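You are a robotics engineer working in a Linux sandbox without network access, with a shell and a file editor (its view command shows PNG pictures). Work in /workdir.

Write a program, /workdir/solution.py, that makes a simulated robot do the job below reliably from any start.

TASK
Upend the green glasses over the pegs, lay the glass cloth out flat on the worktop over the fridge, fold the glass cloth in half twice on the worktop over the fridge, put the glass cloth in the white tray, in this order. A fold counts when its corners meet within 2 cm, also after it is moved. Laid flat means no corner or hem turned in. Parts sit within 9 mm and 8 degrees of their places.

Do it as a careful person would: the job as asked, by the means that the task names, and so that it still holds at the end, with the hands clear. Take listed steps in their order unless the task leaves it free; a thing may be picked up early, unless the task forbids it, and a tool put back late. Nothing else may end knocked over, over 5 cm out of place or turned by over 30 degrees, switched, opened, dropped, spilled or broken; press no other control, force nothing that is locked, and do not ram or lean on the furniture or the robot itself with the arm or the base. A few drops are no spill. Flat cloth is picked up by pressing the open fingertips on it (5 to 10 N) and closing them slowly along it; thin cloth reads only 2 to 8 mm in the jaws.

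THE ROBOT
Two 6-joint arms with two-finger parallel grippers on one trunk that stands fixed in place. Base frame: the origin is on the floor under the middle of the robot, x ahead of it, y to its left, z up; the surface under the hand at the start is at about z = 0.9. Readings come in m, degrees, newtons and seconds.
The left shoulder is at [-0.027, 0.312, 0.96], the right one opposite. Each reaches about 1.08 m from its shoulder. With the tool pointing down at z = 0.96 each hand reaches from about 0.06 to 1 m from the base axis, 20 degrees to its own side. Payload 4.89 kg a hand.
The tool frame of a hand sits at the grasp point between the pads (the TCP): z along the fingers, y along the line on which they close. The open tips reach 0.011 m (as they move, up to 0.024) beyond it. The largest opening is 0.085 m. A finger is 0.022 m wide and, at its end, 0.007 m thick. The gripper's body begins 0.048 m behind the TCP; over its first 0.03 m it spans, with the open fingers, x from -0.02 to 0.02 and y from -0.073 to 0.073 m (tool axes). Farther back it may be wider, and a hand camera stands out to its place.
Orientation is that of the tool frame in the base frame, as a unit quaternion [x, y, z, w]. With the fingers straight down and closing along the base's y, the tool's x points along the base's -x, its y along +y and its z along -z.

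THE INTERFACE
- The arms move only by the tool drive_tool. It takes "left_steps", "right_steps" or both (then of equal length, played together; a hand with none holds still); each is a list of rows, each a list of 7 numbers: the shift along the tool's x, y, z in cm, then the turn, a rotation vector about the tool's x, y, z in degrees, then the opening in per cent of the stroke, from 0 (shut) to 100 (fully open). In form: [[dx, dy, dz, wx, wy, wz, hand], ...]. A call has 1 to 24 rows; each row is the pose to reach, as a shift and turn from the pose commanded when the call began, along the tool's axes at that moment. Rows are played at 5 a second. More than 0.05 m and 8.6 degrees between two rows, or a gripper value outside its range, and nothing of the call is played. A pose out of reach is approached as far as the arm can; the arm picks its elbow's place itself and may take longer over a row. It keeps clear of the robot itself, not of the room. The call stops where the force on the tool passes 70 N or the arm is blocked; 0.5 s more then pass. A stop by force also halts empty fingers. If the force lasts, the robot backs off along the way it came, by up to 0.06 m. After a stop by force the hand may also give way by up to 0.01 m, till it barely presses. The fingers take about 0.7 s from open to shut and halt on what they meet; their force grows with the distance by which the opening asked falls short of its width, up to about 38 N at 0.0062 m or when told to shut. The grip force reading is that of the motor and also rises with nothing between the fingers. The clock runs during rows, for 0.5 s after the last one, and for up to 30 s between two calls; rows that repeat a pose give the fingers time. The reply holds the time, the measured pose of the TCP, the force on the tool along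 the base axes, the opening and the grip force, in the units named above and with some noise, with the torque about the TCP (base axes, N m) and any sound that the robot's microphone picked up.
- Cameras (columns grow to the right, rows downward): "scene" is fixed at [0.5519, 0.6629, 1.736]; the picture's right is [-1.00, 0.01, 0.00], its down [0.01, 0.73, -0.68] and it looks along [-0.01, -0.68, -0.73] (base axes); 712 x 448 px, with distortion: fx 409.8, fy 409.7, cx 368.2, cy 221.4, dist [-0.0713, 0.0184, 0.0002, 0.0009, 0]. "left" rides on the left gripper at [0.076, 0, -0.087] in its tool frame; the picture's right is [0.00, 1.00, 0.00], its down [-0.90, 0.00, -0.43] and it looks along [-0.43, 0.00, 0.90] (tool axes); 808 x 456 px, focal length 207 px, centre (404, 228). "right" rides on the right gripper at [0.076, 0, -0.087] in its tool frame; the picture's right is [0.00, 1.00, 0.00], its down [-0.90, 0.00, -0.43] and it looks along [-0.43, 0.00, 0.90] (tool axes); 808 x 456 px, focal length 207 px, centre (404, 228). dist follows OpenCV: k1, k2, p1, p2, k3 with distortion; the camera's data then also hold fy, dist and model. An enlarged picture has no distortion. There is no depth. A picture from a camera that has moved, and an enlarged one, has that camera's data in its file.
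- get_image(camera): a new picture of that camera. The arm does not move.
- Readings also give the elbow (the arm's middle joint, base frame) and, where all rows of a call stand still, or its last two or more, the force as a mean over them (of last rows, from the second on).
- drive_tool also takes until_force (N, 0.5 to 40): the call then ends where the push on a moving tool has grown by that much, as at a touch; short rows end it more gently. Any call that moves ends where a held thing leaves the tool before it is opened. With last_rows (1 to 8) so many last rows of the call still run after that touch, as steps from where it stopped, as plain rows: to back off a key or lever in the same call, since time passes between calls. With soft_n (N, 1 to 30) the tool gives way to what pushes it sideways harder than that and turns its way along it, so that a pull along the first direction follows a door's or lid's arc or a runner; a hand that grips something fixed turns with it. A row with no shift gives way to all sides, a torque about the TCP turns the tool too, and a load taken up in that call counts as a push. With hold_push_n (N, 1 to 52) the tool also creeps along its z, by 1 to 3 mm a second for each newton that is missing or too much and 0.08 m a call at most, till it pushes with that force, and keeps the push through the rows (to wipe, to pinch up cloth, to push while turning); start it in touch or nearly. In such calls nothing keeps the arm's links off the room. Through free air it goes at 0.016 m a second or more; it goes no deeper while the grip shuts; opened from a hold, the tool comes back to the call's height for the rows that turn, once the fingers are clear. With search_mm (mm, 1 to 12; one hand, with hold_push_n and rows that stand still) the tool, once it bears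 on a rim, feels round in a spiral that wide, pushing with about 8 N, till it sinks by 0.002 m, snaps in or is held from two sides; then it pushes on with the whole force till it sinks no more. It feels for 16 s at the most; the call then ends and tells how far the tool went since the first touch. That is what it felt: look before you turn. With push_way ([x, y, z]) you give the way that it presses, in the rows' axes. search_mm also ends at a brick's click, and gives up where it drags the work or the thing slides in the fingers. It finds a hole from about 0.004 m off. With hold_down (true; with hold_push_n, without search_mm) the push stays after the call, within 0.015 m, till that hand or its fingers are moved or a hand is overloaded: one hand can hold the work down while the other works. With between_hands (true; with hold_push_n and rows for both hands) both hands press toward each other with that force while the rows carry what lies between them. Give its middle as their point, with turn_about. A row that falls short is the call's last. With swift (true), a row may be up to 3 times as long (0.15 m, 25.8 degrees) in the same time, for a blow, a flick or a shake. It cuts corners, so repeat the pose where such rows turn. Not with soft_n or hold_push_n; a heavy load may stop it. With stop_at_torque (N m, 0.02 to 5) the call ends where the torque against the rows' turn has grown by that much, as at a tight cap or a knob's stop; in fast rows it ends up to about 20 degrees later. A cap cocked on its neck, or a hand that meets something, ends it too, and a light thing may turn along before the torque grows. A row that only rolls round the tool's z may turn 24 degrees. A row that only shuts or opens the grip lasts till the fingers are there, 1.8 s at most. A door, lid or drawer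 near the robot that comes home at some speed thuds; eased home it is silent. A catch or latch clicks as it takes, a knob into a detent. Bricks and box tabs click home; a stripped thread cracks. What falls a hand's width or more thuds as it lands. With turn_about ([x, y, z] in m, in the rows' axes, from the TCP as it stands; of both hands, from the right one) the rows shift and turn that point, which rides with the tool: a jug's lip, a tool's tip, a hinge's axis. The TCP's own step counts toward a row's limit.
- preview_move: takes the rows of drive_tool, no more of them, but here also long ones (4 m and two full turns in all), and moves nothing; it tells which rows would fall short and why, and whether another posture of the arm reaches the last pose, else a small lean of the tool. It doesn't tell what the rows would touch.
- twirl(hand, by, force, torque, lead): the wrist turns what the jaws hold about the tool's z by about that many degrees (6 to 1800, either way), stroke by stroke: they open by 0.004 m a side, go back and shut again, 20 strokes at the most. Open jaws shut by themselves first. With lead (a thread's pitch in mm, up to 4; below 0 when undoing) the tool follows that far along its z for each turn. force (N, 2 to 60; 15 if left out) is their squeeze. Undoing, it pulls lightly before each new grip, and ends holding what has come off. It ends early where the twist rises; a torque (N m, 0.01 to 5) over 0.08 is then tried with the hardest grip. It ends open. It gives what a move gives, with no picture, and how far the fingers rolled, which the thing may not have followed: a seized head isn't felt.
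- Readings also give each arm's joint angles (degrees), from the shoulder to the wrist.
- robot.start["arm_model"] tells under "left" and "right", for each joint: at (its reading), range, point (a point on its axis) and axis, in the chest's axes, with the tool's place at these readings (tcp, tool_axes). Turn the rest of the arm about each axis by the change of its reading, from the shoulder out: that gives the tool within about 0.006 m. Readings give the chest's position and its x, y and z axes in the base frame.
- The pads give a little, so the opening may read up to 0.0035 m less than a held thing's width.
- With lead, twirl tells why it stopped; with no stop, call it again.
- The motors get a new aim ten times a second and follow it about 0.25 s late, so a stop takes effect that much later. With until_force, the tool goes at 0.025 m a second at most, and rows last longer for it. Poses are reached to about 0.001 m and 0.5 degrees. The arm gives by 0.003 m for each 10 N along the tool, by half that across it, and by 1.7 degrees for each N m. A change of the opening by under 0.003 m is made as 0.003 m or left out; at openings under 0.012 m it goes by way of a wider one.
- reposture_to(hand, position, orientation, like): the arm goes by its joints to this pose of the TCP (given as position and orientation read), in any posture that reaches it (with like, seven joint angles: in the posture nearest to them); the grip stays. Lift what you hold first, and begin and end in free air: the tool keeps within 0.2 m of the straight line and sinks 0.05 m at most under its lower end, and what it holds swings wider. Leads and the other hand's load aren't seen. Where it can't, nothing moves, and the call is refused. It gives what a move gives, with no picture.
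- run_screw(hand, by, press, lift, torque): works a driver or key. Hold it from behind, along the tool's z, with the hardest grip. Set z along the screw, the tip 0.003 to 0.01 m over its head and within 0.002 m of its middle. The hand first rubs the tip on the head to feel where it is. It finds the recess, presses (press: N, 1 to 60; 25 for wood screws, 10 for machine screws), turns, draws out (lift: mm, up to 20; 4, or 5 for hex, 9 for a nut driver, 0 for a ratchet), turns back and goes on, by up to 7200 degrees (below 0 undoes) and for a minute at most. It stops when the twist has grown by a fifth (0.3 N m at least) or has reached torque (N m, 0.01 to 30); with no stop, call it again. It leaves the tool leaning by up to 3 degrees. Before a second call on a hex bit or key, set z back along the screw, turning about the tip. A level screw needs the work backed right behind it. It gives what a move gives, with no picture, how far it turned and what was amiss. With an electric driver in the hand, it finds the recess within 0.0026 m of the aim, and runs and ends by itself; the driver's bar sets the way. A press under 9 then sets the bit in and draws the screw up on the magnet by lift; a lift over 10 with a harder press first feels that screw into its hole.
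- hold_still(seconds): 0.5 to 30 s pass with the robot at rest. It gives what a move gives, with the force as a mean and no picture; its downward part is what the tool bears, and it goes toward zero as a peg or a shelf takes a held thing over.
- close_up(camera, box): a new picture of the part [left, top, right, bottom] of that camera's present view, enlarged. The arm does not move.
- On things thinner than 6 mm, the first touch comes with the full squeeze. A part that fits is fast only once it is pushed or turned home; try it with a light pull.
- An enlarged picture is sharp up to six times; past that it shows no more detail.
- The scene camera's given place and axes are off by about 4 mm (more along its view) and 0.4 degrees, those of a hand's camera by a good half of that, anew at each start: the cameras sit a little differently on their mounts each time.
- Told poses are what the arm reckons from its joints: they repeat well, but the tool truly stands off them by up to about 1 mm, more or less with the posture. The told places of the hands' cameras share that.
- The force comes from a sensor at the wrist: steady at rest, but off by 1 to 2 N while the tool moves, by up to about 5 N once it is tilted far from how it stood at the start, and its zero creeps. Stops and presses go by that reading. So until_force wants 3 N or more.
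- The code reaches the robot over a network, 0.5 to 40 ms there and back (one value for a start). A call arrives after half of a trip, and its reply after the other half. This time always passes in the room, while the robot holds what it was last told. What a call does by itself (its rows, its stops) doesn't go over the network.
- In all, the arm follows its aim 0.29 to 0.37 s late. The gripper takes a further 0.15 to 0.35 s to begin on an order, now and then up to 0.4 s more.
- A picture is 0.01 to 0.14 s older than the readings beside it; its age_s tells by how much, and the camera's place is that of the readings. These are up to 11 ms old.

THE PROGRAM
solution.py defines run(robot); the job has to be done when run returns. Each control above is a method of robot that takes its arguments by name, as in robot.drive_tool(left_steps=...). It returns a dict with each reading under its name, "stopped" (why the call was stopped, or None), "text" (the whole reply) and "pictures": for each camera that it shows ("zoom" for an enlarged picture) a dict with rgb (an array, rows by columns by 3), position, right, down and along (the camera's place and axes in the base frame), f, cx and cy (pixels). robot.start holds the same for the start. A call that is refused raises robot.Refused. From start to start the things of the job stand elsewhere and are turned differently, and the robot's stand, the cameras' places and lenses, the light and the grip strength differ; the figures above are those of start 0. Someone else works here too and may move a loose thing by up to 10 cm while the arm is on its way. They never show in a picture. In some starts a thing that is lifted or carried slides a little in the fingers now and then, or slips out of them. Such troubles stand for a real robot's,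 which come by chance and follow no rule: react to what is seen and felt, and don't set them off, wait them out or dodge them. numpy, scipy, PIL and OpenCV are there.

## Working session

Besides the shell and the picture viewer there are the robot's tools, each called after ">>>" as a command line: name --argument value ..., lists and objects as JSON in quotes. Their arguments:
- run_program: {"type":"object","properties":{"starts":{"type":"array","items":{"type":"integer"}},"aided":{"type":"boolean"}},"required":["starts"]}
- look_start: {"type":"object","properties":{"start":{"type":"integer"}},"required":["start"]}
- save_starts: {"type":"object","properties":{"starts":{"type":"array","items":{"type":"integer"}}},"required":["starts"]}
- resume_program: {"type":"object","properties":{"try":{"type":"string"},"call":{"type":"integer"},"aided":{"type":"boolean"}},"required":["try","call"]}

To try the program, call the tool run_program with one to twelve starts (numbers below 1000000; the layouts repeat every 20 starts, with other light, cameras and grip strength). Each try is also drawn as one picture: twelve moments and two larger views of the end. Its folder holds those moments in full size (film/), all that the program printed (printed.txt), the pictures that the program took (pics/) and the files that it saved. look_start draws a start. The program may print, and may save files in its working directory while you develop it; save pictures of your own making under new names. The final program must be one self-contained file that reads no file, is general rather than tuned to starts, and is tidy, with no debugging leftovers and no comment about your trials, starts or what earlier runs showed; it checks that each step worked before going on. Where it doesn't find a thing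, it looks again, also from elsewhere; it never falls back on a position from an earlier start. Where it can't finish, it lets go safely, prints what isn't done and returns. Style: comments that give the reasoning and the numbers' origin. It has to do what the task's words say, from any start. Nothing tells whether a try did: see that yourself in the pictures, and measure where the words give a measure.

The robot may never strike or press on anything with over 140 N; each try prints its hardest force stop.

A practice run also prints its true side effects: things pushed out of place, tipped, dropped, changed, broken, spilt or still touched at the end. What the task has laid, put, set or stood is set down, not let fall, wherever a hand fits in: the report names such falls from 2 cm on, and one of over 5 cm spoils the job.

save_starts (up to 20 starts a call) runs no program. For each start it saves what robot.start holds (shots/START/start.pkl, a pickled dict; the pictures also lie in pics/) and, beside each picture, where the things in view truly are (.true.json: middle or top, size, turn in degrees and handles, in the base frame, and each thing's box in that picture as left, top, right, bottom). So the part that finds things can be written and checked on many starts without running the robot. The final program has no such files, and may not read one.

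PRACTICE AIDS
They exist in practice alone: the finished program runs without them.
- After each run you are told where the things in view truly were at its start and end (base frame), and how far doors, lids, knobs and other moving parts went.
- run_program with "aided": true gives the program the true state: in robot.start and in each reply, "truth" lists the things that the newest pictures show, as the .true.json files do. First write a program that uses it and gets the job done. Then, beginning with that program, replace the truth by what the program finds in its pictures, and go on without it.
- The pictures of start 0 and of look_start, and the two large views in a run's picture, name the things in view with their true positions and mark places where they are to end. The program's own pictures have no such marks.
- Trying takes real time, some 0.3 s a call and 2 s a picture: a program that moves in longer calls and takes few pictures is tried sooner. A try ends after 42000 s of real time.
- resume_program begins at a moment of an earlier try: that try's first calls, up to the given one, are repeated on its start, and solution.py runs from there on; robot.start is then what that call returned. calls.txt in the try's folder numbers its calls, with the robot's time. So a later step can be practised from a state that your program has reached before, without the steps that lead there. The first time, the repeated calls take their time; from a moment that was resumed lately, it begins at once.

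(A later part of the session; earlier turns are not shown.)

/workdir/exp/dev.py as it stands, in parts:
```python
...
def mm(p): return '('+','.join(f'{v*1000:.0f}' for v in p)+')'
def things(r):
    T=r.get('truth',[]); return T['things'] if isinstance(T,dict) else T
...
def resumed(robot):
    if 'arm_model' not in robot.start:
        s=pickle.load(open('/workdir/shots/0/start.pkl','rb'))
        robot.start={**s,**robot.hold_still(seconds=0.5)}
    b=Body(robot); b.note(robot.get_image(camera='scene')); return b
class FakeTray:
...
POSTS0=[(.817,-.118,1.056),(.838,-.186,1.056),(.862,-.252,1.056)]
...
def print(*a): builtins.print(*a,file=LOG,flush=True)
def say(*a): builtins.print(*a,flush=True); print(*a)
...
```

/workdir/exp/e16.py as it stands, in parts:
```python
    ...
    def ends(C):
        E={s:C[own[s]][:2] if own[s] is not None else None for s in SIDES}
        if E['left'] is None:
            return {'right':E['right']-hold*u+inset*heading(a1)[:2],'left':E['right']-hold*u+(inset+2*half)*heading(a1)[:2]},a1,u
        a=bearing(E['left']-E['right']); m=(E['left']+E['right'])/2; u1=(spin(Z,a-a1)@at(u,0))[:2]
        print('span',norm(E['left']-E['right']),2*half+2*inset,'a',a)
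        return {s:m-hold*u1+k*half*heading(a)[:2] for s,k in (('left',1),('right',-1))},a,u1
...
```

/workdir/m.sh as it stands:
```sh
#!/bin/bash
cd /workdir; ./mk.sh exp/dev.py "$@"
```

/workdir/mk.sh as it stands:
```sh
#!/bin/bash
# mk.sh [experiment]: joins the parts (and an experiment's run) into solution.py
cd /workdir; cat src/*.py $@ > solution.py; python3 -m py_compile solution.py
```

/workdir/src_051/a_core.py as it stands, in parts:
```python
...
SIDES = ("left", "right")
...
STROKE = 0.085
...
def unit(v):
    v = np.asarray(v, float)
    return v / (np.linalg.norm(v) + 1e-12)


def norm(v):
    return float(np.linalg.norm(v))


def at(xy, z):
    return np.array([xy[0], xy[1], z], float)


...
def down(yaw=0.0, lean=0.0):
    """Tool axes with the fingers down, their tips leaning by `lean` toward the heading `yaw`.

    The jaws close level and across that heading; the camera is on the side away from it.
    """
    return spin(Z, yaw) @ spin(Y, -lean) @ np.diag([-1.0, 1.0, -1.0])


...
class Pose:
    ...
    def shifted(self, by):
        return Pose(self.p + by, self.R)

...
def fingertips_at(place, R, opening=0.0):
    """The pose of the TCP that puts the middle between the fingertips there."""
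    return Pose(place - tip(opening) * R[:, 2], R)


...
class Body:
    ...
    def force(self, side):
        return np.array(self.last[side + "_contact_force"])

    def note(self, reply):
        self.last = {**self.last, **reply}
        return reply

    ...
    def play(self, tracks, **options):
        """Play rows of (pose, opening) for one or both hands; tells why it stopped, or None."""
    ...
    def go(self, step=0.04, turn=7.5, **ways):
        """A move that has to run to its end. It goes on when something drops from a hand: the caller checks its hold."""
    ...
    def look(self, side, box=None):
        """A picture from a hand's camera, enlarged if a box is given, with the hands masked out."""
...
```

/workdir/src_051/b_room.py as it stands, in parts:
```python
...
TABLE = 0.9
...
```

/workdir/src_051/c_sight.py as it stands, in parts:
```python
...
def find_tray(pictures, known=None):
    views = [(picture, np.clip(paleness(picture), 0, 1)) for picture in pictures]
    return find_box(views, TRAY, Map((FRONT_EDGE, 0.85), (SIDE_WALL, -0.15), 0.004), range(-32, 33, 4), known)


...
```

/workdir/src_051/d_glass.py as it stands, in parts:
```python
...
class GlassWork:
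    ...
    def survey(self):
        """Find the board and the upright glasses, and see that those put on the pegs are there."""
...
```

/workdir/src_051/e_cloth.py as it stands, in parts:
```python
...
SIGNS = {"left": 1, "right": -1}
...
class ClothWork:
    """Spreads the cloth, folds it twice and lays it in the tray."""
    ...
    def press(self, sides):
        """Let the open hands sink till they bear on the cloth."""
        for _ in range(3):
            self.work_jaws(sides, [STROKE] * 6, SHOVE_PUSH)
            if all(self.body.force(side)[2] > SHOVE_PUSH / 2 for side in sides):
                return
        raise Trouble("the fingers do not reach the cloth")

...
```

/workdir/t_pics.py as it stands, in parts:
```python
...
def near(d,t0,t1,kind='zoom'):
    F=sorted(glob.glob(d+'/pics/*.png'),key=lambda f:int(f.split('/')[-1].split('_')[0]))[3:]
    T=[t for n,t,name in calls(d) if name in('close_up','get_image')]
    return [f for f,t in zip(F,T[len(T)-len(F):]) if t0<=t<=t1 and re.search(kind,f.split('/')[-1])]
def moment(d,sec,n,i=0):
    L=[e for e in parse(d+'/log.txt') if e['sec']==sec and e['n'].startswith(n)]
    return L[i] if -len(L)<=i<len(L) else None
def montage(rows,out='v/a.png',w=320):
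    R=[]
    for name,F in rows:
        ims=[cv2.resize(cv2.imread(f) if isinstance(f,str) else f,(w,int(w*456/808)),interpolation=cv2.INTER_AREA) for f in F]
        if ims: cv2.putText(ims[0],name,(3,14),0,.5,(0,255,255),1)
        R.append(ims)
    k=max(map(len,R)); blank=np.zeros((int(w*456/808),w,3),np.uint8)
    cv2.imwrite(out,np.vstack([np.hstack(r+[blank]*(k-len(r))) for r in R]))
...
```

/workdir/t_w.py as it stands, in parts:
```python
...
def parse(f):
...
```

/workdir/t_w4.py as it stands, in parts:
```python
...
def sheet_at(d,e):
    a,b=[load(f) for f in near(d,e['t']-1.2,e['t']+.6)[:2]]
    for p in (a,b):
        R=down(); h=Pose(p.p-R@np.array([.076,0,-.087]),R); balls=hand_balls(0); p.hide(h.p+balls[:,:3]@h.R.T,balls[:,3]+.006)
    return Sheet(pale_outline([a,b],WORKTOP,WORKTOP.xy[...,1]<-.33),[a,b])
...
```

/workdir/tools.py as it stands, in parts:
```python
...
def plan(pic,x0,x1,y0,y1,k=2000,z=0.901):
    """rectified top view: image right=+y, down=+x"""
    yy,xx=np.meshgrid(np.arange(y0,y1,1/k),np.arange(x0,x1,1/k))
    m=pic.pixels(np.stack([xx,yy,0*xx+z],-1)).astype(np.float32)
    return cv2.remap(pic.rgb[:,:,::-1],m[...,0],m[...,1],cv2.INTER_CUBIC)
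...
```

```bash
cd /workdir && cat t_pics.py t_w2.py t_w4.py t_w3.py; python3 t_w2.py 051
```

```text
# t_pics.py run section label-regex offset-range starts : montage of the pictures taken near a logged moment
from t_w import *
import cv2,os
def calls(d): return [(int(l.split()[0]),float(l.split()[1]),l.split()[3]) for l in open(d+'/calls.txt') if l[0].isdigit()]
def near(d,t0,t1,kind='zoom'):
    F=sorted(glob.glob(d+'/pics/*.png'),key=lambda f:int(f.split('/')[-1].split('_')[0]))[3:]
    T=[t for n,t,name in calls(d) if name in('close_up','get_image')]
    return [f for f,t in zip(F,T[len(T)-len(F):]) if t0<=t<=t1 and re.search(kind,f.split('/')[-1])]
def moment(d,sec,n,i=0):
    L=[e for e in parse(d+'/log.txt') if e['sec']==sec and e['n'].startswith(n)]
    return L[i] if -len(L)<=i<len(L) else None
def montage(rows,out='v/a.png',w=320):
    R=[]
    for name,F in rows:
        ims=[cv2.resize(cv2.imread(f) if isinstance(f,str) else f,(w,int(w*456/808)),interpolation=cv2.INTER_AREA) for f in F]
        if ims: cv2.putText(ims[0],name,(3,14),0,.5,(0,255,255),1)
        R.append(ims)
    k=max(map(len,R)); blank=np.zeros((int(w*456/808),w,3),np.uint8)
    cv2.imwrite(out,np.vstack([np.hstack(r+[blank]*(k-len(r))) for r in R]))
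if __name__=='__main__':
    run,sec,n,i,a,b=sys.argv[1:7]; rows=[]
    for s in sys.argv[7].split(','):
        d=f'runs/{int(run):03d}_start{s}'; e=moment(d,sec,n,int(i))
        if e: rows.append((s,near(d,e['t']+float(a),e['t']+float(b),sys.argv[9] if len(sys.argv)>9 else 'zoom')))
    montage(rows,w=int(sys.argv[8]) if len(sys.argv)>8 else 320)
from t_w import *
for d in sorted(glob.glob(f'runs/{int(sys.argv[1]):03d}_*')):
    P=parse(d+'/log.txt'); g=lambda sec,n,i=0:(lambda L:L[i] if L else None)([e for e in P if e['sec']==sec and e['n'].startswith(n)])
    a=g('fold1','released')
    if not a: continue
    e,s=g('fold1','edge',-1),g('fold1','scooped'); C=a['C']; D=g('fold1','down')
    # top corners are those that were near
    top=np.argsort(e['C'][:,0])[:2]; top=top[np.argsort(-e['C'][top,1])]; bot=[3-i for i in top]
    H=np.array([D['L'],D['R']]); HS=np.array([s['L'],s['R']])
    print(d[-2:],'F1 T-B',*[v(C[t]-C[b]) for t,b in zip(top,bot)],'| T-H',*[v((C[t]-h)[:2]) for t,h in zip(top,H)],'| B-H',*[v((C[t]-h)[:2]) for t,h in zip(bot,H)],'| bite',*[v((e['C'][t]-h)[:2]) for t,h in zip(top,HS)],'z',e['C'][top,2],'| held',*[v((s['C'][t]-h)) for t,h in zip(top,HS)],'hands',H[0,1]-H[1,1],HS[0,1]-HS[1,1])
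from t_pics import *
from t_v import load,plan,pale_outline,WORKTOP,Sheet,Map,hand_balls,Pose,down
def sheet_at(d,e):
    a,b=[load(f) for f in near(d,e['t']-1.2,e['t']+.6)[:2]]
    for p in (a,b):
        R=down(); h=Pose(p.p-R@np.array([.076,0,-.087]),R); balls=hand_balls(0); p.hide(h.p+balls[:,:3]@h.R.T,balls[:,3]+.006)
    return Sheet(pale_outline([a,b],WORKTOP,WORKTOP.xy[...,1]<-.33),[a,b])
if __name__=='__main__':
  ims=[]
  for d in sorted(glob.glob(f'runs/{int(sys.argv[1]):03d}_*')):
    e=moment(d,'fold1','survey'); D=moment(d,'fold1','down'); A=moment(d,'fold1','apex')
    if not e: continue
    S=sheet_at(d,e); o=S.outline; C=e['C']
    ys=np.linspace(S.ends[1].p[1]+.015,S.ends[0].p[1]-.015,5)
    print(d[-2:],'crease',[round(1000*o[np.abs(o[:,1]-y)<.003,0].min()) for y in ys],'hem',[round(1000*o[np.abs(o[:,1]-y)<.003,0].max()) for y in ys],'B',C[3,0],C[2,0],'T',C[0,0],C[1,0],'apexB',A['C'][3,0],A['C'][2,0],'hands',D['R'][0],D['L'][0],'shift y',D['L'][1]-A['L'][1])
    a,b=S.pictures; im=np.hstack([plan(b,.34,.58,-.23,.03,k=1300),plan(a,.34,.58,.03,.29,k=1300)]); cv2.putText(im,d[-2:],(3,14),0,.5,(0,255,255),1); ims.append(im)
  ims+=[ims[0]*0]*(len(ims)%2)
  cv2.imwrite('v/a.png',np.vstack([np.hstack(ims[i:i+2]) for i in range(0,min(8,len(ims)),2)]))
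# pair offsets in the packet's frame: a = toward the open long hems, b = toward the open short hems (mm)
from t_w import *
def row(d):
    P=parse(d+'/log.txt'); g=lambda sec,n,i=0:(lambda L:L[i] if L and -len(L)<=i<len(L) else None)([e for e in P if e['sec']==sec and e['n'].startswith(n)])
    e=g('fold1','edge',-1)
    if not e or not g('fold1','released'): return
    top=np.argsort(e['C'][:,0])[:2]; TL,TR=top[np.argsort(-e['C'][top,1])]; BL,BR=3-TL,3-TR
    out=[]
    for name,m,a,bl,br in (('f1',g('fold1','survey'),(1,0),(0,1),(0,-1)),('turn',g('fold1','survey',1),(0,-1),(1,0),(-1,0)),('scoop',g('fold2','scooped'),(0,-1),(1,0),(-1,0)),('apex',g('fold2','apex'),(0,-1),(1,0),None),('down',g('fold2','down'),(0,-1),(1,0),(1,0)),('f2',g('fold2','survey'),(0,-1),(1,0),(1,0)),('turn',g('tray','survey'),(0,1),(-1,0),(-1,0)),('scoop',g('tray','scooped'),(0,1),(-1,0),(-1,0)),('laid',g('tray','laid'),(0,1),(-1,0),(-1,0)),('end',g('tray','end'),(0,1),(-1,0),(-1,0))):
        if not m or m['C'] is None: continue
        C=m['C']; f=lambda i,j,b:f"{(C[i]-C[j])[:2]@a:3d},{(C[i]-C[j])[:2]@b if b else C[i,2]-C[j,2]:3d}"
        if len(sys.argv)>2 and name not in sys.argv[2].split(','): continue
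        s=f"{name} L{f(TL,BL,bl)} R{f(TR,BR,br)}"
        if br==bl: s+=f" RL{f(TR,TL,bl)} max {max(np.linalg.norm(C[i]-C[j]) for i in range(4) for j in range(i)):.0f}"
        out.append(s)
    print(d[-2:],' | '.join(out))
for d in sorted(glob.glob(f'runs/{int(sys.argv[1]):03d}_*')): row(d)
60 F1 T-B (3,-11,20) (31,8,17) | T-H (27,18) (52,-19) | B-H (24,29) (21,-27) | bite (-1,28) (-10,-30) z [-19 -12] | held (-3,18,2) (-21,-24,14) hands 382 366
61 F1 T-B (-6,-7,2) (10,-1,5) | T-H (22,17) (27,-23) | B-H (28,24) (17,-22) | bite (-13,20) (-13,-26) z [-11  -7] | held (-14,14,18) (-12,-22,18) hands 393 385
62 F1 T-B (-11,-4,8) (30,5,9) | T-H (21,15) (39,-19) | B-H (32,19) (9,-24) | bite (-12,14) (-14,-25) z [ -8 -19] | held (-14,14,19) (-6,-21,6) hands 395 383
63 F1 T-B (-9,-10,3) (12,-4,0) | T-H (24,11) (34,-18) | B-H (33,21) (22,-14) | bite (-17,16) (-12,-22) z [ 1 -6] | held (-15,8,20) (-8,-21,12) hands 400 385
64 F1 T-B (-5,-4,2) (2,-2,17) | T-H (21,16) (26,-22) | B-H (26,20) (24,-20) | bite (-12,21) (-13,-28) z [-6  0] | held (-12,15,17) (-12,-27,6) hands 394 385
65 F1 T-B (-7,-13,2) (10,-5,1) | T-H (20,8) (31,-17) | B-H (27,21) (21,-12) | bite (-12,13) (-14,-20) z [-7 -4] | held (-11,7,16) (-8,-20,12) hands 405 387
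66 F1 T-B (8,-19,1) (1,-14,5) | T-H (27,-11) (25,-24) | B-H (19,8) (24,-10) | bite (-6,21) (-17,-27) z [-19  -9] | held (-14,-15,20) (-13,-24,19) hands 419 382
67 F1 T-B (-5,-4,3) (8,1,1) | T-H (20,19) (31,-18) | B-H (25,23) (23,-19) | bite (-11,22) (-13,-23) z [-10  -9] | held (-14,16,18) (-12,-20,18) hands 396 383
68 F1 T-B (-1,-10,3) (16,-2,0) | T-H (30,13) (25,-21) | B-H (31,23) (9,-19) | bite (-12,18) (-12,-24) z [-18  -8] | held (-17,9,24) (-12,-19,18) hands 396 386
70 F1 T-B (-3,-11,22) (9,-6,0) | T-H (21,6) (24,-20) | B-H (24,17) (15,-14) | bite (-8,15) (-9,-22) z [-8 -5] | held (-1,8,1) (-8,-22,13) hands 405 389
71 F1 T-B (-1,-7,4) (17,-2,0) | T-H (26,12) (39,-18) | B-H (27,19) (22,-16) | bite (-7,20) (-11,-23) z [-14   2] | held (-14,13,20) (-9,-23,13) hands 402 387
```

```bash
cd /workdir && cat t_w.py t_v.py; python3 t_w4.py 051; python3 t_w3.py 051 f1,turn,f2,end
```

```text
# whole-run table: corners at the key moments (mm)
import re,sys,glob,numpy as np
np.set_printoptions(linewidth=220)
def parse(f):
    out=[]; sec='glass'
    for l in open(f):
        if l.startswith('== '): sec=l[3:].strip(); continue
        m=re.match(r'(\d+) (.*?) L\((.*?)\)w([\d.]+) R\((.*?)\)w([\d.]+)(?: T ([\d.]+) (.*))?',l)
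        if m:
            C=np.array([[int(v) for v in c.split(',')] for c in re.findall(r'\((.*?)\)',m[8])]) if m[8] else None
            out.append(dict(sec=sec,t=int(m[1]),n=m[2],L=np.array(eval(m[3])),wl=float(m[4]),R=np.array(eval(m[5])),wr=float(m[6]),open=m[7],C=C))
        elif l.startswith('   '): out.append(dict(sec=sec,n='#',text=l.strip(),C=None))
    return out
def v(p): return '('+','.join(f'{x:.0f}' for x in p)+')'
if __name__=='__main__':
    for d in sorted(glob.glob(f'runs/{int(sys.argv[1]):03d}_*')):
        P=parse(d+'/log.txt'); print('==',d[-8:])
        for sec in sys.argv[2].split(','):
            for e in P:
                if e['sec']!=sec: continue
                if len(sys.argv)>3 and not re.search(sys.argv[3],e['n']+' '+e.get('text','')): continue
                if e['n']=='#': print('     ',e['text'][:150])
                else: print(' ',e['t'],e['n'],v(e['L']),e['wl'],v(e['R']),e['wr'],'|',e['open'],*(map(v,e['C']) if e['C'] is not None else []))
from tools import *
import re
def surveys(run,s):
    F=[f for f in sorted(glob.glob(f'runs/{run:03d}_start{s}/pics/*_zoom.png'),key=lambda f:int(f.split('/')[-1].split('_')[0]))]
    out=[]
    for a,b in zip(F,F[1:]):
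        na,nb=[int(f.split('/')[-1].split('_')[0]) for f in (a,b)]
        if nb==na+1:
            pa,pb=load(a),load(b)
            if pa.p[1]>0.15 and pb.p[1]<0 and pa.K[0,0]<400 and pb.K[0,0]<400:
                for p,side in ((pa,0),(pb,1)):
                    R=down(); h=Pose(p.p-R@np.array([.076,0,-.087]),R); balls=hand_balls(0); p.hide(h.p+balls[:,:3]@h.R.T,balls[:,3]+.006)
                out.append((na,pa,pb))
    return out
def sheet(a,b,s):
    t=truth(s)['tray']; tray=Box(TRAY,*t['centre'][:2],0)
    return Sheet(pale_outline([a,b],WORKTOP,tray.covers(WORKTOP.xy,.035)),[a,b])
def view(a,b,S=None,x=(.3,.84),y=(-.2,.39),k=1000,ym=.1):
    im=np.hstack([plan(b,*x,y[0],ym,k=k),plan(a,*x,ym,y[1],k=k)])
    if S:
        for c in S.corners: cv2.circle(im,(int((c.p[1]-y[0])*k),int((c.p[0]-x[0])*k)),10,(255,0,0),1)
    return im
if __name__=='__main__':
    rows=[]
    for s,i in ((1,2),(5,2),(13,2),(14,2),(5,4),(13,5)):
        n,a,b=surveys(37,s)[i]; S=sheet(a,b,s); print(s,n,round(S.area/.1408,3),len(S.corners),S.is_flat())
        im=view(a,b,S,x=(.3,.78)); cv2.putText(im,f's{s} #{n}',(4,14),0,.5,(0,255,255),1); rows.append(im)
    cv2.imwrite('v/a.png',np.vstack([np.hstack(rows[:3]),np.hstack(rows[3:])]))
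60 crease [392, 388, 384, 382, 383] hem [554, 551, 548, 547, 534] B 521 524 T 552 527 apexB 525 519 hands 500 500 shift y 15
61 crease [368, 367, 368, 366, 369] hem [524, 524, 531, 523, 524] B 512 524 T 522 518 apexB 519 521 hands 495 496 shift y 8
62 crease [356, 360, 364, 362, 365] hem [520, 518, 520, 516, 518] B 498 523 T 528 512 apexB 508 522 hands 489 491 shift y 5
63 crease [385, 378, 375, 370, 370] hem [541, 534, 538, 528, 528] B 532 528 T 544 519 apexB 534 523 hands 510 495 shift y 17
64 crease [374, 371, 369, 365, 366] hem [525, 527, 530, 520, 520] B 523 524 T 525 519 apexB 524 523 hands 499 498 shift y 7
65 crease [380, 377, 376, 372, 372] hem [537, 535, 541, 530, 528] B 528 531 T 538 524 apexB 532 526 hands 507 504 shift y 13
66 crease [369, 371, 371, 373, 373] hem [524, 528, 532, 530, 521] B 519 519 T 520 527 apexB 521 520 hands 495 500 shift y 1
67 crease [377, 372, 372, 367, 367] hem [528, 527, 532, 524, 523] B 517 523 T 525 518 apexB 519 520 hands 494 498 shift y 11
68 crease [371, 368, 369, 367, 367] hem [531, 523, 529, 520, 517] B 515 519 T 531 518 apexB 523 517 hands 506 488 shift y 11
70 crease [383, 377, 373, 374, 371] hem [534, 536, 532, 531, 522] B 529 525 T 538 522 apexB 533 520 hands 514 501 shift y 18
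71 crease [379, 372, 371, 367, 365] hem [537, 530, 531, 522, 521] B 524 522 T 541 521 apexB 529 518 hands 502 495 shift y 18
60 f1 L  3,-11 R 31, -8 | turn L  3,-10 R 29, -3
61 f1 L -6, -7 R 10,  1 | turn L -6, -7 R 11,  1 | f2 L -3,-11 R158,124 RL  4, 33 max 201 | turn L -3,-11 R155,122 RL  5, 31 max 197 | end L 24,-12 R167, 97 RL 52, 47 max 196
62 f1 L-11, -4 R 30, -5 | turn L-11, -4 R 31, -6 | f2 L-11, -5 R 30, -4 RL 20,  4 max 30 | turn L-10, -3 R 31, -3 RL 18,  4 max 31 | end L-13,  3 R 29, -3 RL 21, -1 max 30
63 f1 L -9,-10 R 12,  4 | turn L -9,-10 R 11,  5 | f2 L -8, -9 R 11, 10 RL  6, 13 max 16 | turn L -9, -9 R 12,  9 RL  6, 13 max 17 | end L -6, -8 R  8,  6 RL  5, 13 max 14
64 f1 L -5, -4 R  2,  2 | turn L -5, -4 R  3,  3
65 f1 L -7,-13 R 10,  5 | turn L -6,-13 R 10,  5 | f2 L -6,-12 R 11,  9 RL  4,  9 max 18 | turn L -6,-11 R 11,  9 RL  2, 11 max 18 | end L -5, -7 R  9, 13 RL -1, 10 max 19
66 f1 L  8,-19 R  1, 14 | turn L  8,-18 R  2, 12 | f2 L  8,-19 R -1, 20 RL-11, 27 max 31 | turn L  7,-18 R  0, 19 RL-11, 28 max 31 | end L  4,-16 R -7, 23 RL-13, 28 max 31
67 f1 L -5, -4 R  8, -1 | turn L -6, -3 R  7, -1 | f2 L -3, -8 R 25, 13 RL  4, 32 max 32 | turn L -3, -7 R 25, 12 RL  5, 31 max 31 | end L 21, -7 R 24,  8 RL 96, 71 max 133
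68 f1 L -1,-10 R 16,  2 | turn L -1,-10 R 16,  2 | f2 L -1, -8 R 19,  8 RL  2,  6 max 22 | turn L -2, -8 R 19,  8 RL  1,  9 max 23 | end L -3, -3 R 26, -2 RL  6,  4 max 26
70 f1 L -3,-11 R  9,  6 | turn L -3,-11 R 14,  5 | f2 L  7, -7 R 24,  8 RL  4, 12 max 25 | turn L  7, -8 R 24,  9 RL  3, 14 max 26 | end L  4, -1 R 18, 13 RL  3, 15 max 23
71 f1 L -1, -7 R 17,  2 | turn L -1, -7 R 18,  3 | f2 L -1, -7 R 22,  6 RL  3,  5 max 23 | turn L -1, -7 R 23,  6 RL  3,  6 max 25 | end L -2,  0 R 24,  1 RL  6, -1 max 24
```

View /workdir/v/a.png

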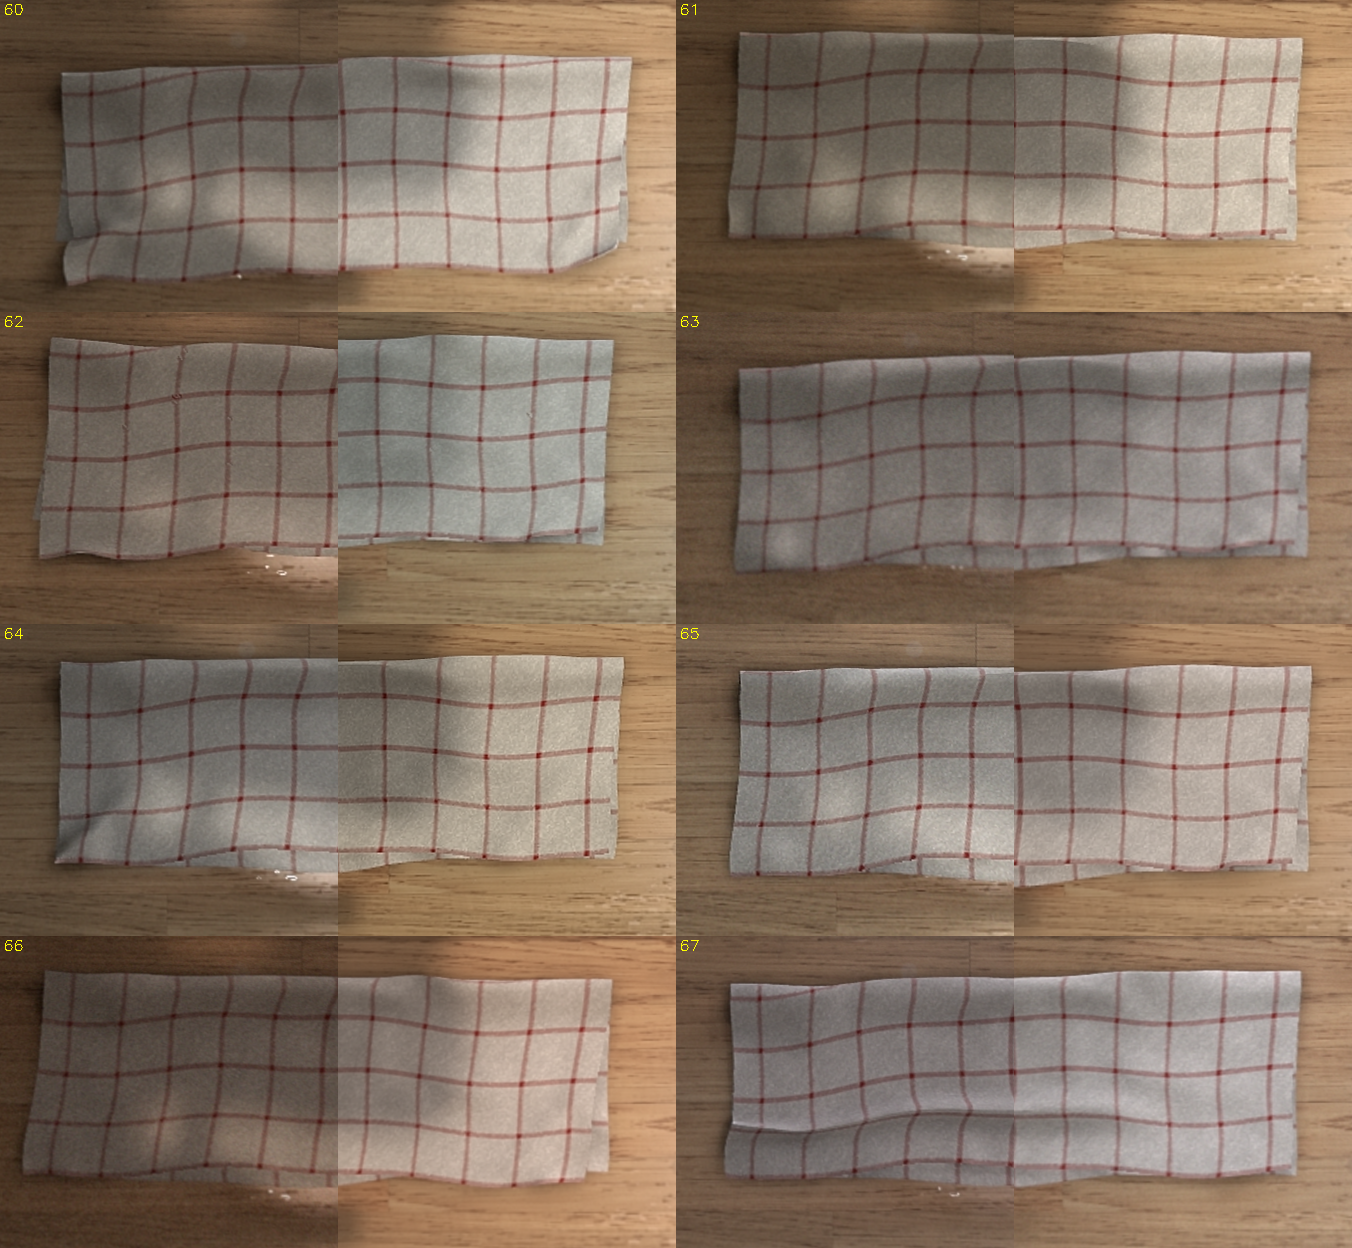

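```bash
cd /workdir && cat > t_sh.py <<'E'
from t_w import *
def shear(C,near):
    far=[3-i for i in near]; h=(C[near[0]]-C[near[1]]+C[far[0]]-C[far[1]])[:2].astype(float); h/=np.linalg.norm(h)
    return round(float((C[far].mean(0)-C[near].mean(0))[:2]@h)), round(float(np.degrees(np.arctan2(-h[0],h[1]))),1)
for d in sorted(glob.glob(f'runs/{int(sys.argv[1]):03d}_*')):
    P=parse(d+'/log.txt'); g=lambda sec,n,i=0:(lambda L:L[i] if L else None)([e for e in P if e['sec']==sec and e['n'].startswith(n)])
    e=g('fold1','edge',-1)
    if not e: continue
    top=np.argsort(e['C'][:,0])[:2]; top=top[np.argsort(-e['C'][top,1])]
    out=[]
    for sec,n,i in (('flat','laid',-1),('flat','shoved',-1),('flat','survey',-1),('fold1','edge',-1),('fold1','scooped',0),('fold1','drawn',0),('fold1','apex',0)):
        m=g(sec,n,i); out.append(f"{n} {shear(m['C'],top)}")
    m=g('flat','survey',-1); C=m['C']; L=lambda i,j:round(np.linalg.norm(C[i]-C[j]))
    print(d[-2:],top,*out,'sides',L(top[0],3-top[0]),L(top[1],3-top[1]),L(*top),L(*(3-top)))
E
python3 t_sh.py 051; python3 t_w.py 051 fold1 | sed -n '/start63/,/start64/p'
```

```text
60 [1 0] laid (21, 2.9) shoved (13, -0.4) survey (14, -0.4) edge (18, -0.3) scooped (23, -0.9) drawn (18, 0.1) apex (17, 0.6) sides 301 303 425 434
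61 [1 0] laid (17, 3.8) shoved (12, 0.3) survey (10, 0.4) edge (12, -0.2) scooped (13, 0.1) drawn (12, -0.2) apex (12, -0.3) sides 312 308 431 438
62 [1 0] laid (24, 3.5) shoved (14, 0.1) survey (15, -0.0) edge (18, -0.3) scooped (11, -0.3) drawn (10, -0.9) apex (8, -1.0) sides 308 311 426 434
63 [1 0] laid (7, 3.7) shoved (16, -1.8) survey (17, -1.9) edge (16, 0.3) scooped (19, 0.7) drawn (20, 0.7) apex (21, 0.7) sides 308 308 425 432
64 [1 0] laid (36, 3.6) shoved (5, 0.7) survey (5, 0.6) edge (7, -0.2) scooped (10, 0.3) drawn (11, 0.2) apex (11, 0.3) sides 310 307 433 433
65 [1 0] laid (12, -0.4) shoved (17, -0.7) survey (17, -0.7) edge (18, -0.1) scooped (20, 0.5) drawn (19, 0.3) apex (19, 0.4) sides 306 305 423 437
66 [1 0] laid (37, 6.6) shoved (9, 2.0) survey (10, 1.9) edge (16, -0.5) scooped (26, 0.8) drawn (17, 0.1) apex (18, -0.0) sides 310 311 430 433
67 [1 0] laid (9, 2.5) shoved (12, -0.0) survey (12, 0.1) edge (13, -0.4) scooped (13, 0.1) drawn (12, -0.1) apex (12, -0.0) sides 308 309 429 437
68 [1 0] laid (23, 4.5) shoved (13, -0.5) survey (13, -0.5) edge (15, 0.5) scooped (15, 0.9) drawn (16, 0.6) apex (18, 0.5) sides 306 309 429 436
70 [1 0] laid (15, 3.0) shoved (14, 0.3) survey (14, 0.2) edge (17, 0.1) scooped (22, 0.6) drawn (20, 0.8) apex (22, 0.9) sides 306 307 429 431
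71 [1 0] laid (16, 0.6) shoved (8, 0.8) survey (8, 0.8) edge (15, 0.1) scooped (15, 1.2) drawn (19, 0.8) apex (21, 0.7) sides 310 310 428 436
== _start63
  427 shoved (370,167,0) 86.5 (369,-135,0) 86.5 | 0.99 (284,-194,-4) (281,229,1) (585,254,1) (586,-184,1)
  430 edge (-0,1) (277,235) (280,-194) (304,206,80) 85.3 (303,-172,80) 85.3 | 0.99 (282,-194,-6) (278,229,1) (584,254,1) (585,-184,1)
  440 scooped (295,213,6) 2.0 (294,-172,4) 1.5 | 0.98 (286,-193,16) (280,221,26) (580,257,1) (585,-184,1)
      span 0.398 [-0.9 -1.4 -1.2] [-0.4  1.2  0.8]
  445 drawn (258,220,72) 1.5 (259,-179,72) 1.5 | 0.92 (257,-200,87) (256,228,97) (523,255,1) (533,-181,1)
      tip (519,234) (521,255)
      tip (519,-192) (535,-181)
  448 apex (379,220,146) 1.5 (379,-179,146) 1.5 | 0.55 (379,-200,162) (379,228,171) (523,255,1) (534,-181,1)
  452 down (495,237,11) 1.5 (510,-163,11) 1.5 | 0.51 (522,-184,23) (512,246,29) (528,258,1) (533,-176,1)
  457 released (522,237,111) 23.5 (537,-163,112) 23.5 | 0.52 (544,-181,1) (519,248,4) (528,258,1) (532,-177,1)
      S 0.493 (443,155,437,156) (386,-186)47S88 (541,-183)137L90 (527,255)-135S89 (370,257)-45L90
  461 survey (571,210,334) 0.0 (561,-231,325) 0.0 | 0.52 (544,-181,1) (519,248,4) (528,258,1) (532,-177,1)
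  472 shoved (692,62,1) 86.5 (378,59,1) 86.0 | 0.51 (317,-23,1) (744,-6,4) (754,-14,1) (321,-11,1)
      S 0.486 (151,436,159,446) (313,-22)41L91 (752,-17)135S87 (316,129)-38S60
  478 survey (570,210,336) 0.0 (560,-230,326) 0.0 | 0.52 (315,-22,1) (744,-7,4) (754,-16,1) (320,-11,1)
== _start64
```

```bash
cd /workdir && cat > t_j.py <<'E'
from t_pics import *
rows=[]
for s in (62,66,61,64):
    d=f'runs/051_start{s}'; F=[]
    for sec in ('fold1','fold2'):
        e=moment(d,sec,'edge',0) or moment(d,sec,'trouble',0)
        if e: F+=near(d,e['t']-1.5,e['t']+.6)[-2:]
    rows.append((str(s),F))
montage(rows,w=400)
E
python3 t_j.py
```

```text
(no output)
```

View /workdir/v/a.png

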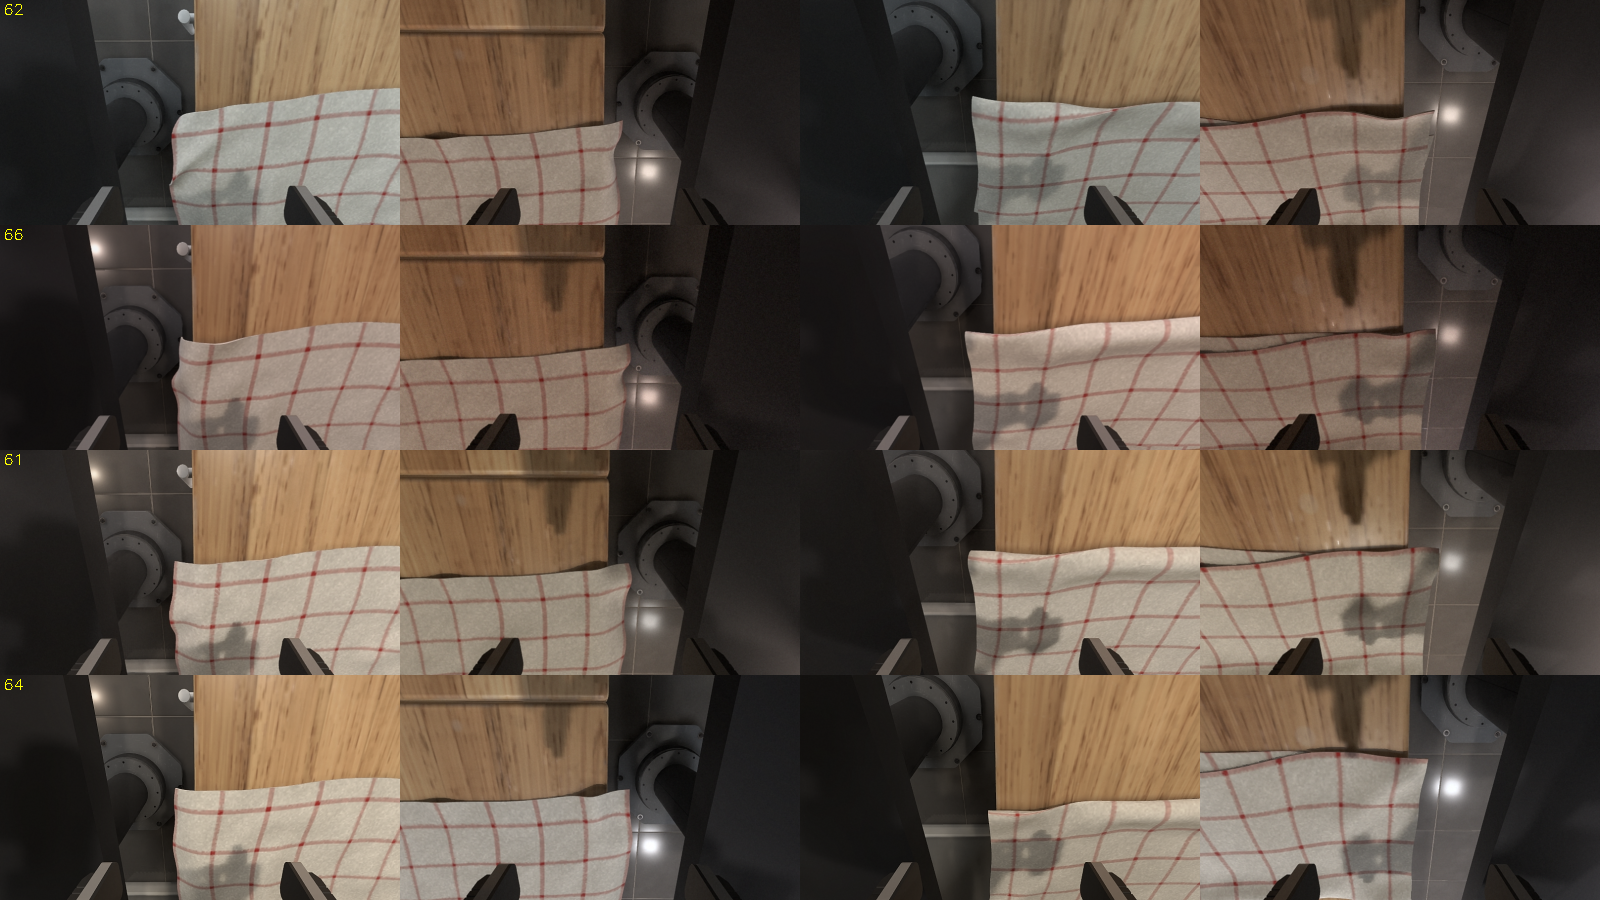

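```bash
cd /workdir
cat > exp/e37.py <<'E'
def tshear(b):
    b.note(b.robot.get_image(camera='scene'))
    C=np.array([t for t in things(b.last) if t['name']=='glass cloth'][0]['own_corners']); d=lambda i,j: round(1000*norm(C[i]-C[j]))
    return f"diag {d(0,2)} {d(1,3)} sides {d(0,1)} {d(3,2)} {d(0,3)} {d(1,2)}"
def pull(W,S,by,push,rows=6):
    b=W.body; P=[e.p for e in S.ends]
    i=0 if norm(P[0]-P[2])<norm(P[1]-P[3]) else 3; ends={'left':S.ends[i],'right':S.ends[(i+2)%4]}
    way=unit(ends['left'].p-ends['right'].p)
    place={s:e.p+.075*e.inward for s,e in ends.items()}
    b.opening.update(left=STROKE,right=STROKE)
    b.go(**{s:[fingertips_at(at(place[s],TABLE+up),down(-90*sg+S.yaw),STROKE) for up in (.07,.014)] for s,sg in SIGNS.items()})
    W.press(SIDES); say('pressed',tshear(b))
    for k in range(len(by)):
        b.play({s:[(b.aim[s].shifted(at(sg*way*by[k]/2*min(1,(j+1)/rows),0)),STROKE) for j in range(rows+3)] for s,sg in SIGNS.items()},hold_push_n=push)
        say('pulled',by[k],tshear(b),b.force('left'),b.force('right'))
    b.go(**{s:b.aim[s].shifted(.07*Z) for s in SIDES}); say('off',tshear(b))
def run(robot):
    b=resumed(robot); W=ClothWork(b,None,POSTS0); W.tray=find_tray([b.look('right')]) or FakeTray()
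    import types
    globals()['find_tray']=lambda p,k=None:k
    S=W.survey(); say('start',tshear(b),mm(S.sides),mm([norm(S.ends[0].p-S.ends[2].p),norm(S.ends[1].p-S.ends[3].p)]))
    for by in ((.012,.012,.012),(.02,.02)):
        pull(W,S,by,9); S=W.survey(); say('seen',mm(S.sides),mm([norm(S.ends[0].p-S.ends[2].p),norm(S.ends[1].p-S.ends[3].p)]))
E
./m.sh exp/e37.py; grep -n "" runs/042_start32/calls.txt | sed -n 195,202p
```

```text
195:195 377.6 s drive_tool
196:196 377.6 s close_up
197:197 377.6 s close_up
198:198 377.7 s get_image
199:199 377.8 s preview_move
200:200 380.9 s drive_tool
201:201 380.9 s get_image
202:202 380.9 s get_image
```

>>> resume_program --try "runs/042_start32" --call 198 --aided true

```text
start 32: the program ran to its end; ended at 415 s after 36 calls; force stops 0; side effects: none; picture: runs/052_start32/film.png
truly, at the start (base frame, m): peg board middle [0.829, -0.344, 0.947], turned -73.0 degrees; green juice glass middle [0.687, -0.064, 0.97], turned -99.0 degrees; green juice glass middle [0.682, -0.258, 0.97], turned -96.0 degrees; green juice glass middle [0.675, -0.36, 0.97], turned -98.0 degrees; green juice glass middle [0.681, -0.441, 0.97], turned -104.0 degrees; green juice glass middle [0.697, -0.538, 0.97], turned -88.0 degrees; glass cloth middle [0.473, -0.271, 0.916], its own corners [[0.364, -0.347, 0.901], [0.594, -0.36, 0.903], [0.588, -0.198, 0.901], [0.357, -0.215, 0.901]], 28% lying open; worktop over the fridge top [0.57, 0.06, 0.9], turned -90.0 degrees; cloth tray top [0.49, -0.482, 0.904], turned -2.0 degrees; white tray middle [0.49, -0.482, 0.915], turned -2.0 degrees
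truly, at the end (base frame, m): peg board middle [0.829, -0.344, 0.947], turned -73.0 degrees; green juice glass middle [0.786, -0.21, 0.986], turned -80.0 degrees; green juice glass middle [0.827, -0.342, 0.986], turned -44.0 degrees; green juice glass middle [0.848, -0.41, 0.986], turned -151.0 degrees; green juice glass middle [0.869, -0.479, 0.986], turned 164.0 degrees; green juice glass middle [0.804, -0.276, 0.986], turned 119.0 degrees; glass cloth middle [0.544, 0.118, 0.902], its own corners [[0.698, -0.11, 0.901], [0.704, 0.325, 0.903], [0.391, 0.337, 0.902], [0.389, -0.096, 0.901]], 99% lying open; worktop over the fridge top [0.57, 0.06, 0.9], turned -90.0 degrees; cloth tray top [0.49, -0.482, 0.904], turned -2.0 degrees; small wine glass middle [0.62, 0.495, 0.976], turned -90.0 degrees; teaspoon middle [0.65, 0.415, 0.907], turned -4.0 degrees; white tray middle [0.49, -0.482, 0.915], turned -2.0 degrees
truly, parts that move: kitchen scale tare button slides from 0 (shut) to 2 (open) mm: -0 at the start, -0 to -0 on the way, -0 at the end; fridge wall switch turns from 0 (shut) to 14 (open) degrees: -0 at the start, -0 to -0 on the way, -0 at the end; kettle switch turns from 0 (shut) to 14 (open) degrees: 0 at the start, 0 to 0 on the way, 0 at the end
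start diag 544 522 sides 430 436 310 312 (434,305,428,306) (540,516)
pressed diag 544 523 sides 431 436 310 311
pulled 0.012 diag 540 531 sides 433 439 311 310 [-1.1 -1.6 10.2] [0.3 1.5 8.6]
pulled 0.012 diag 520 542 sides 428 435 308 310 [-0.8 -3.   8.3] [1.3 2.1 8.7]
pulled 0.012 diag 499 551 sides 426 428 304 308 [-2.3 -4.4  8.6] [2.8 3.  8.9]
off diag 508 531 sides 425 417 305 303
seen (415,300,422,298) (503,525)
pressed diag 509 531 sides 427 418 304 303
pulled 0.02 diag 523 531 sides 433 425 306 307 [ 0.5 -2.4  9.4] [-1.7  1.2  8.1]
pulled 0.02 diag 542 527 sides 436 433 308 314 [ 1.6 -1.1  9.8] [-1.9  0.7  9.3]
off diag 542 526 sides 435 433 309 313
seen (431,303,434,307) (538,521)
```

```bash
cd /workdir && cat > t_j2.py <<'E'
from t_w4 import *
ims=[]
for s,sec,i in ((64,'fold1',1),(60,'fold1',1),(63,'fold1',1),(63,'tray',0)):
    d=f'runs/051_start{s}'; e=moment(d,sec,'survey',i); S=sheet_at(d,e); a,b=S.pictures
    print(s,[np.round(c.p*1000) for c in S.ends],e['C'][:,:2].tolist())
    for p in (a,b):
        im=plan(p,.28,.80,-.14,.2,k=700).copy()
        for q in S.outline[::3]: cv2.circle(im,(int((q[1]+.14)*700),int((q[0]-.28)*700)),0,(255,0,0),1)
        ims.append(im)
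cv2.imwrite('v/a.png',np.vstack([np.hstack(ims[:4]),np.hstack(ims[4:])]))
E
python3 t_j2.py; python3 t_w.py 051 fold2 | sed -n '/start60/,/start61/p;/start64/,/start65/p'
```

```text
64 [array([303., 156.]), array([303.,  -3.]), array([739., -15.]), array([750., 138.])] [[308, -15], [740, -13], [744, -18], [311, -12]]
60 [array([314., 138.]), array([315., -20.]), array([748.,  -1.]), array([763., 154.])] [[313, -20], [739, 0], [749, 3], [310, 9]]
63 [array([317., 128.]), array([316., -23.]), array([752., -16.]), array([763., 143.])] [[315, -22], [744, -7], [754, -16], [320, -11]]
63 [array([342.,  42.]), array([ 336., -115.]), array([ 542., -113.]), array([562.,  39.])] [[341, 44], [354, 38], [345, 47], [350, 32]]
== _start60
  539 shoved (368,59,2) 85.5 (450,-300,276) 0.0 | 0.53 (278,-22,5) (705,-3,21) (715,0,1) (276,10,-7)
      print('== fold2'); W.fold(S,2); S=W.survey(); peek(b,S,(2,3))
      ~~~~~~^^^^^
      ends, errors = self.jut(sheet.near_ends(), y, leans)
      ~~~~~~~~^^^^^^^^^^^^^^^^^^^^^^^^^^^^^
      raise Trouble("the hem does not lie over the worktop's edge")
  544 trouble (302,117,78) 85.1 (303,2,80) 84.7 | 0.53 (277,-22,4) (704,-3,21) (715,0,1) (276,10,-7)
== _start61
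== _start64
  471 shoved (369,58,1) 85.7 (449,-301,270) 0.0 | 0.51 (285,-35,8) (723,-12,3) (728,-16,1) (290,-32,1)
      print('== fold2'); W.fold(S,2); S=W.survey(); peek(b,S,(2,3))
      ~~~~~~^^^^^
      ends, errors = self.jut(sheet.near_ends(), y, leans)
      ~~~~~~~~^^^^^^^^^^^^^^^^^^^^^^^^^^^^^
      raise Trouble("the hem does not lie over the worktop's edge")
  476 trouble (302,117,76) 85.3 (303,1,76) 85.3 | 0.51 (286,-36,9) (723,-12,3) (728,-16,1) (290,-32,1)
== _start65
```

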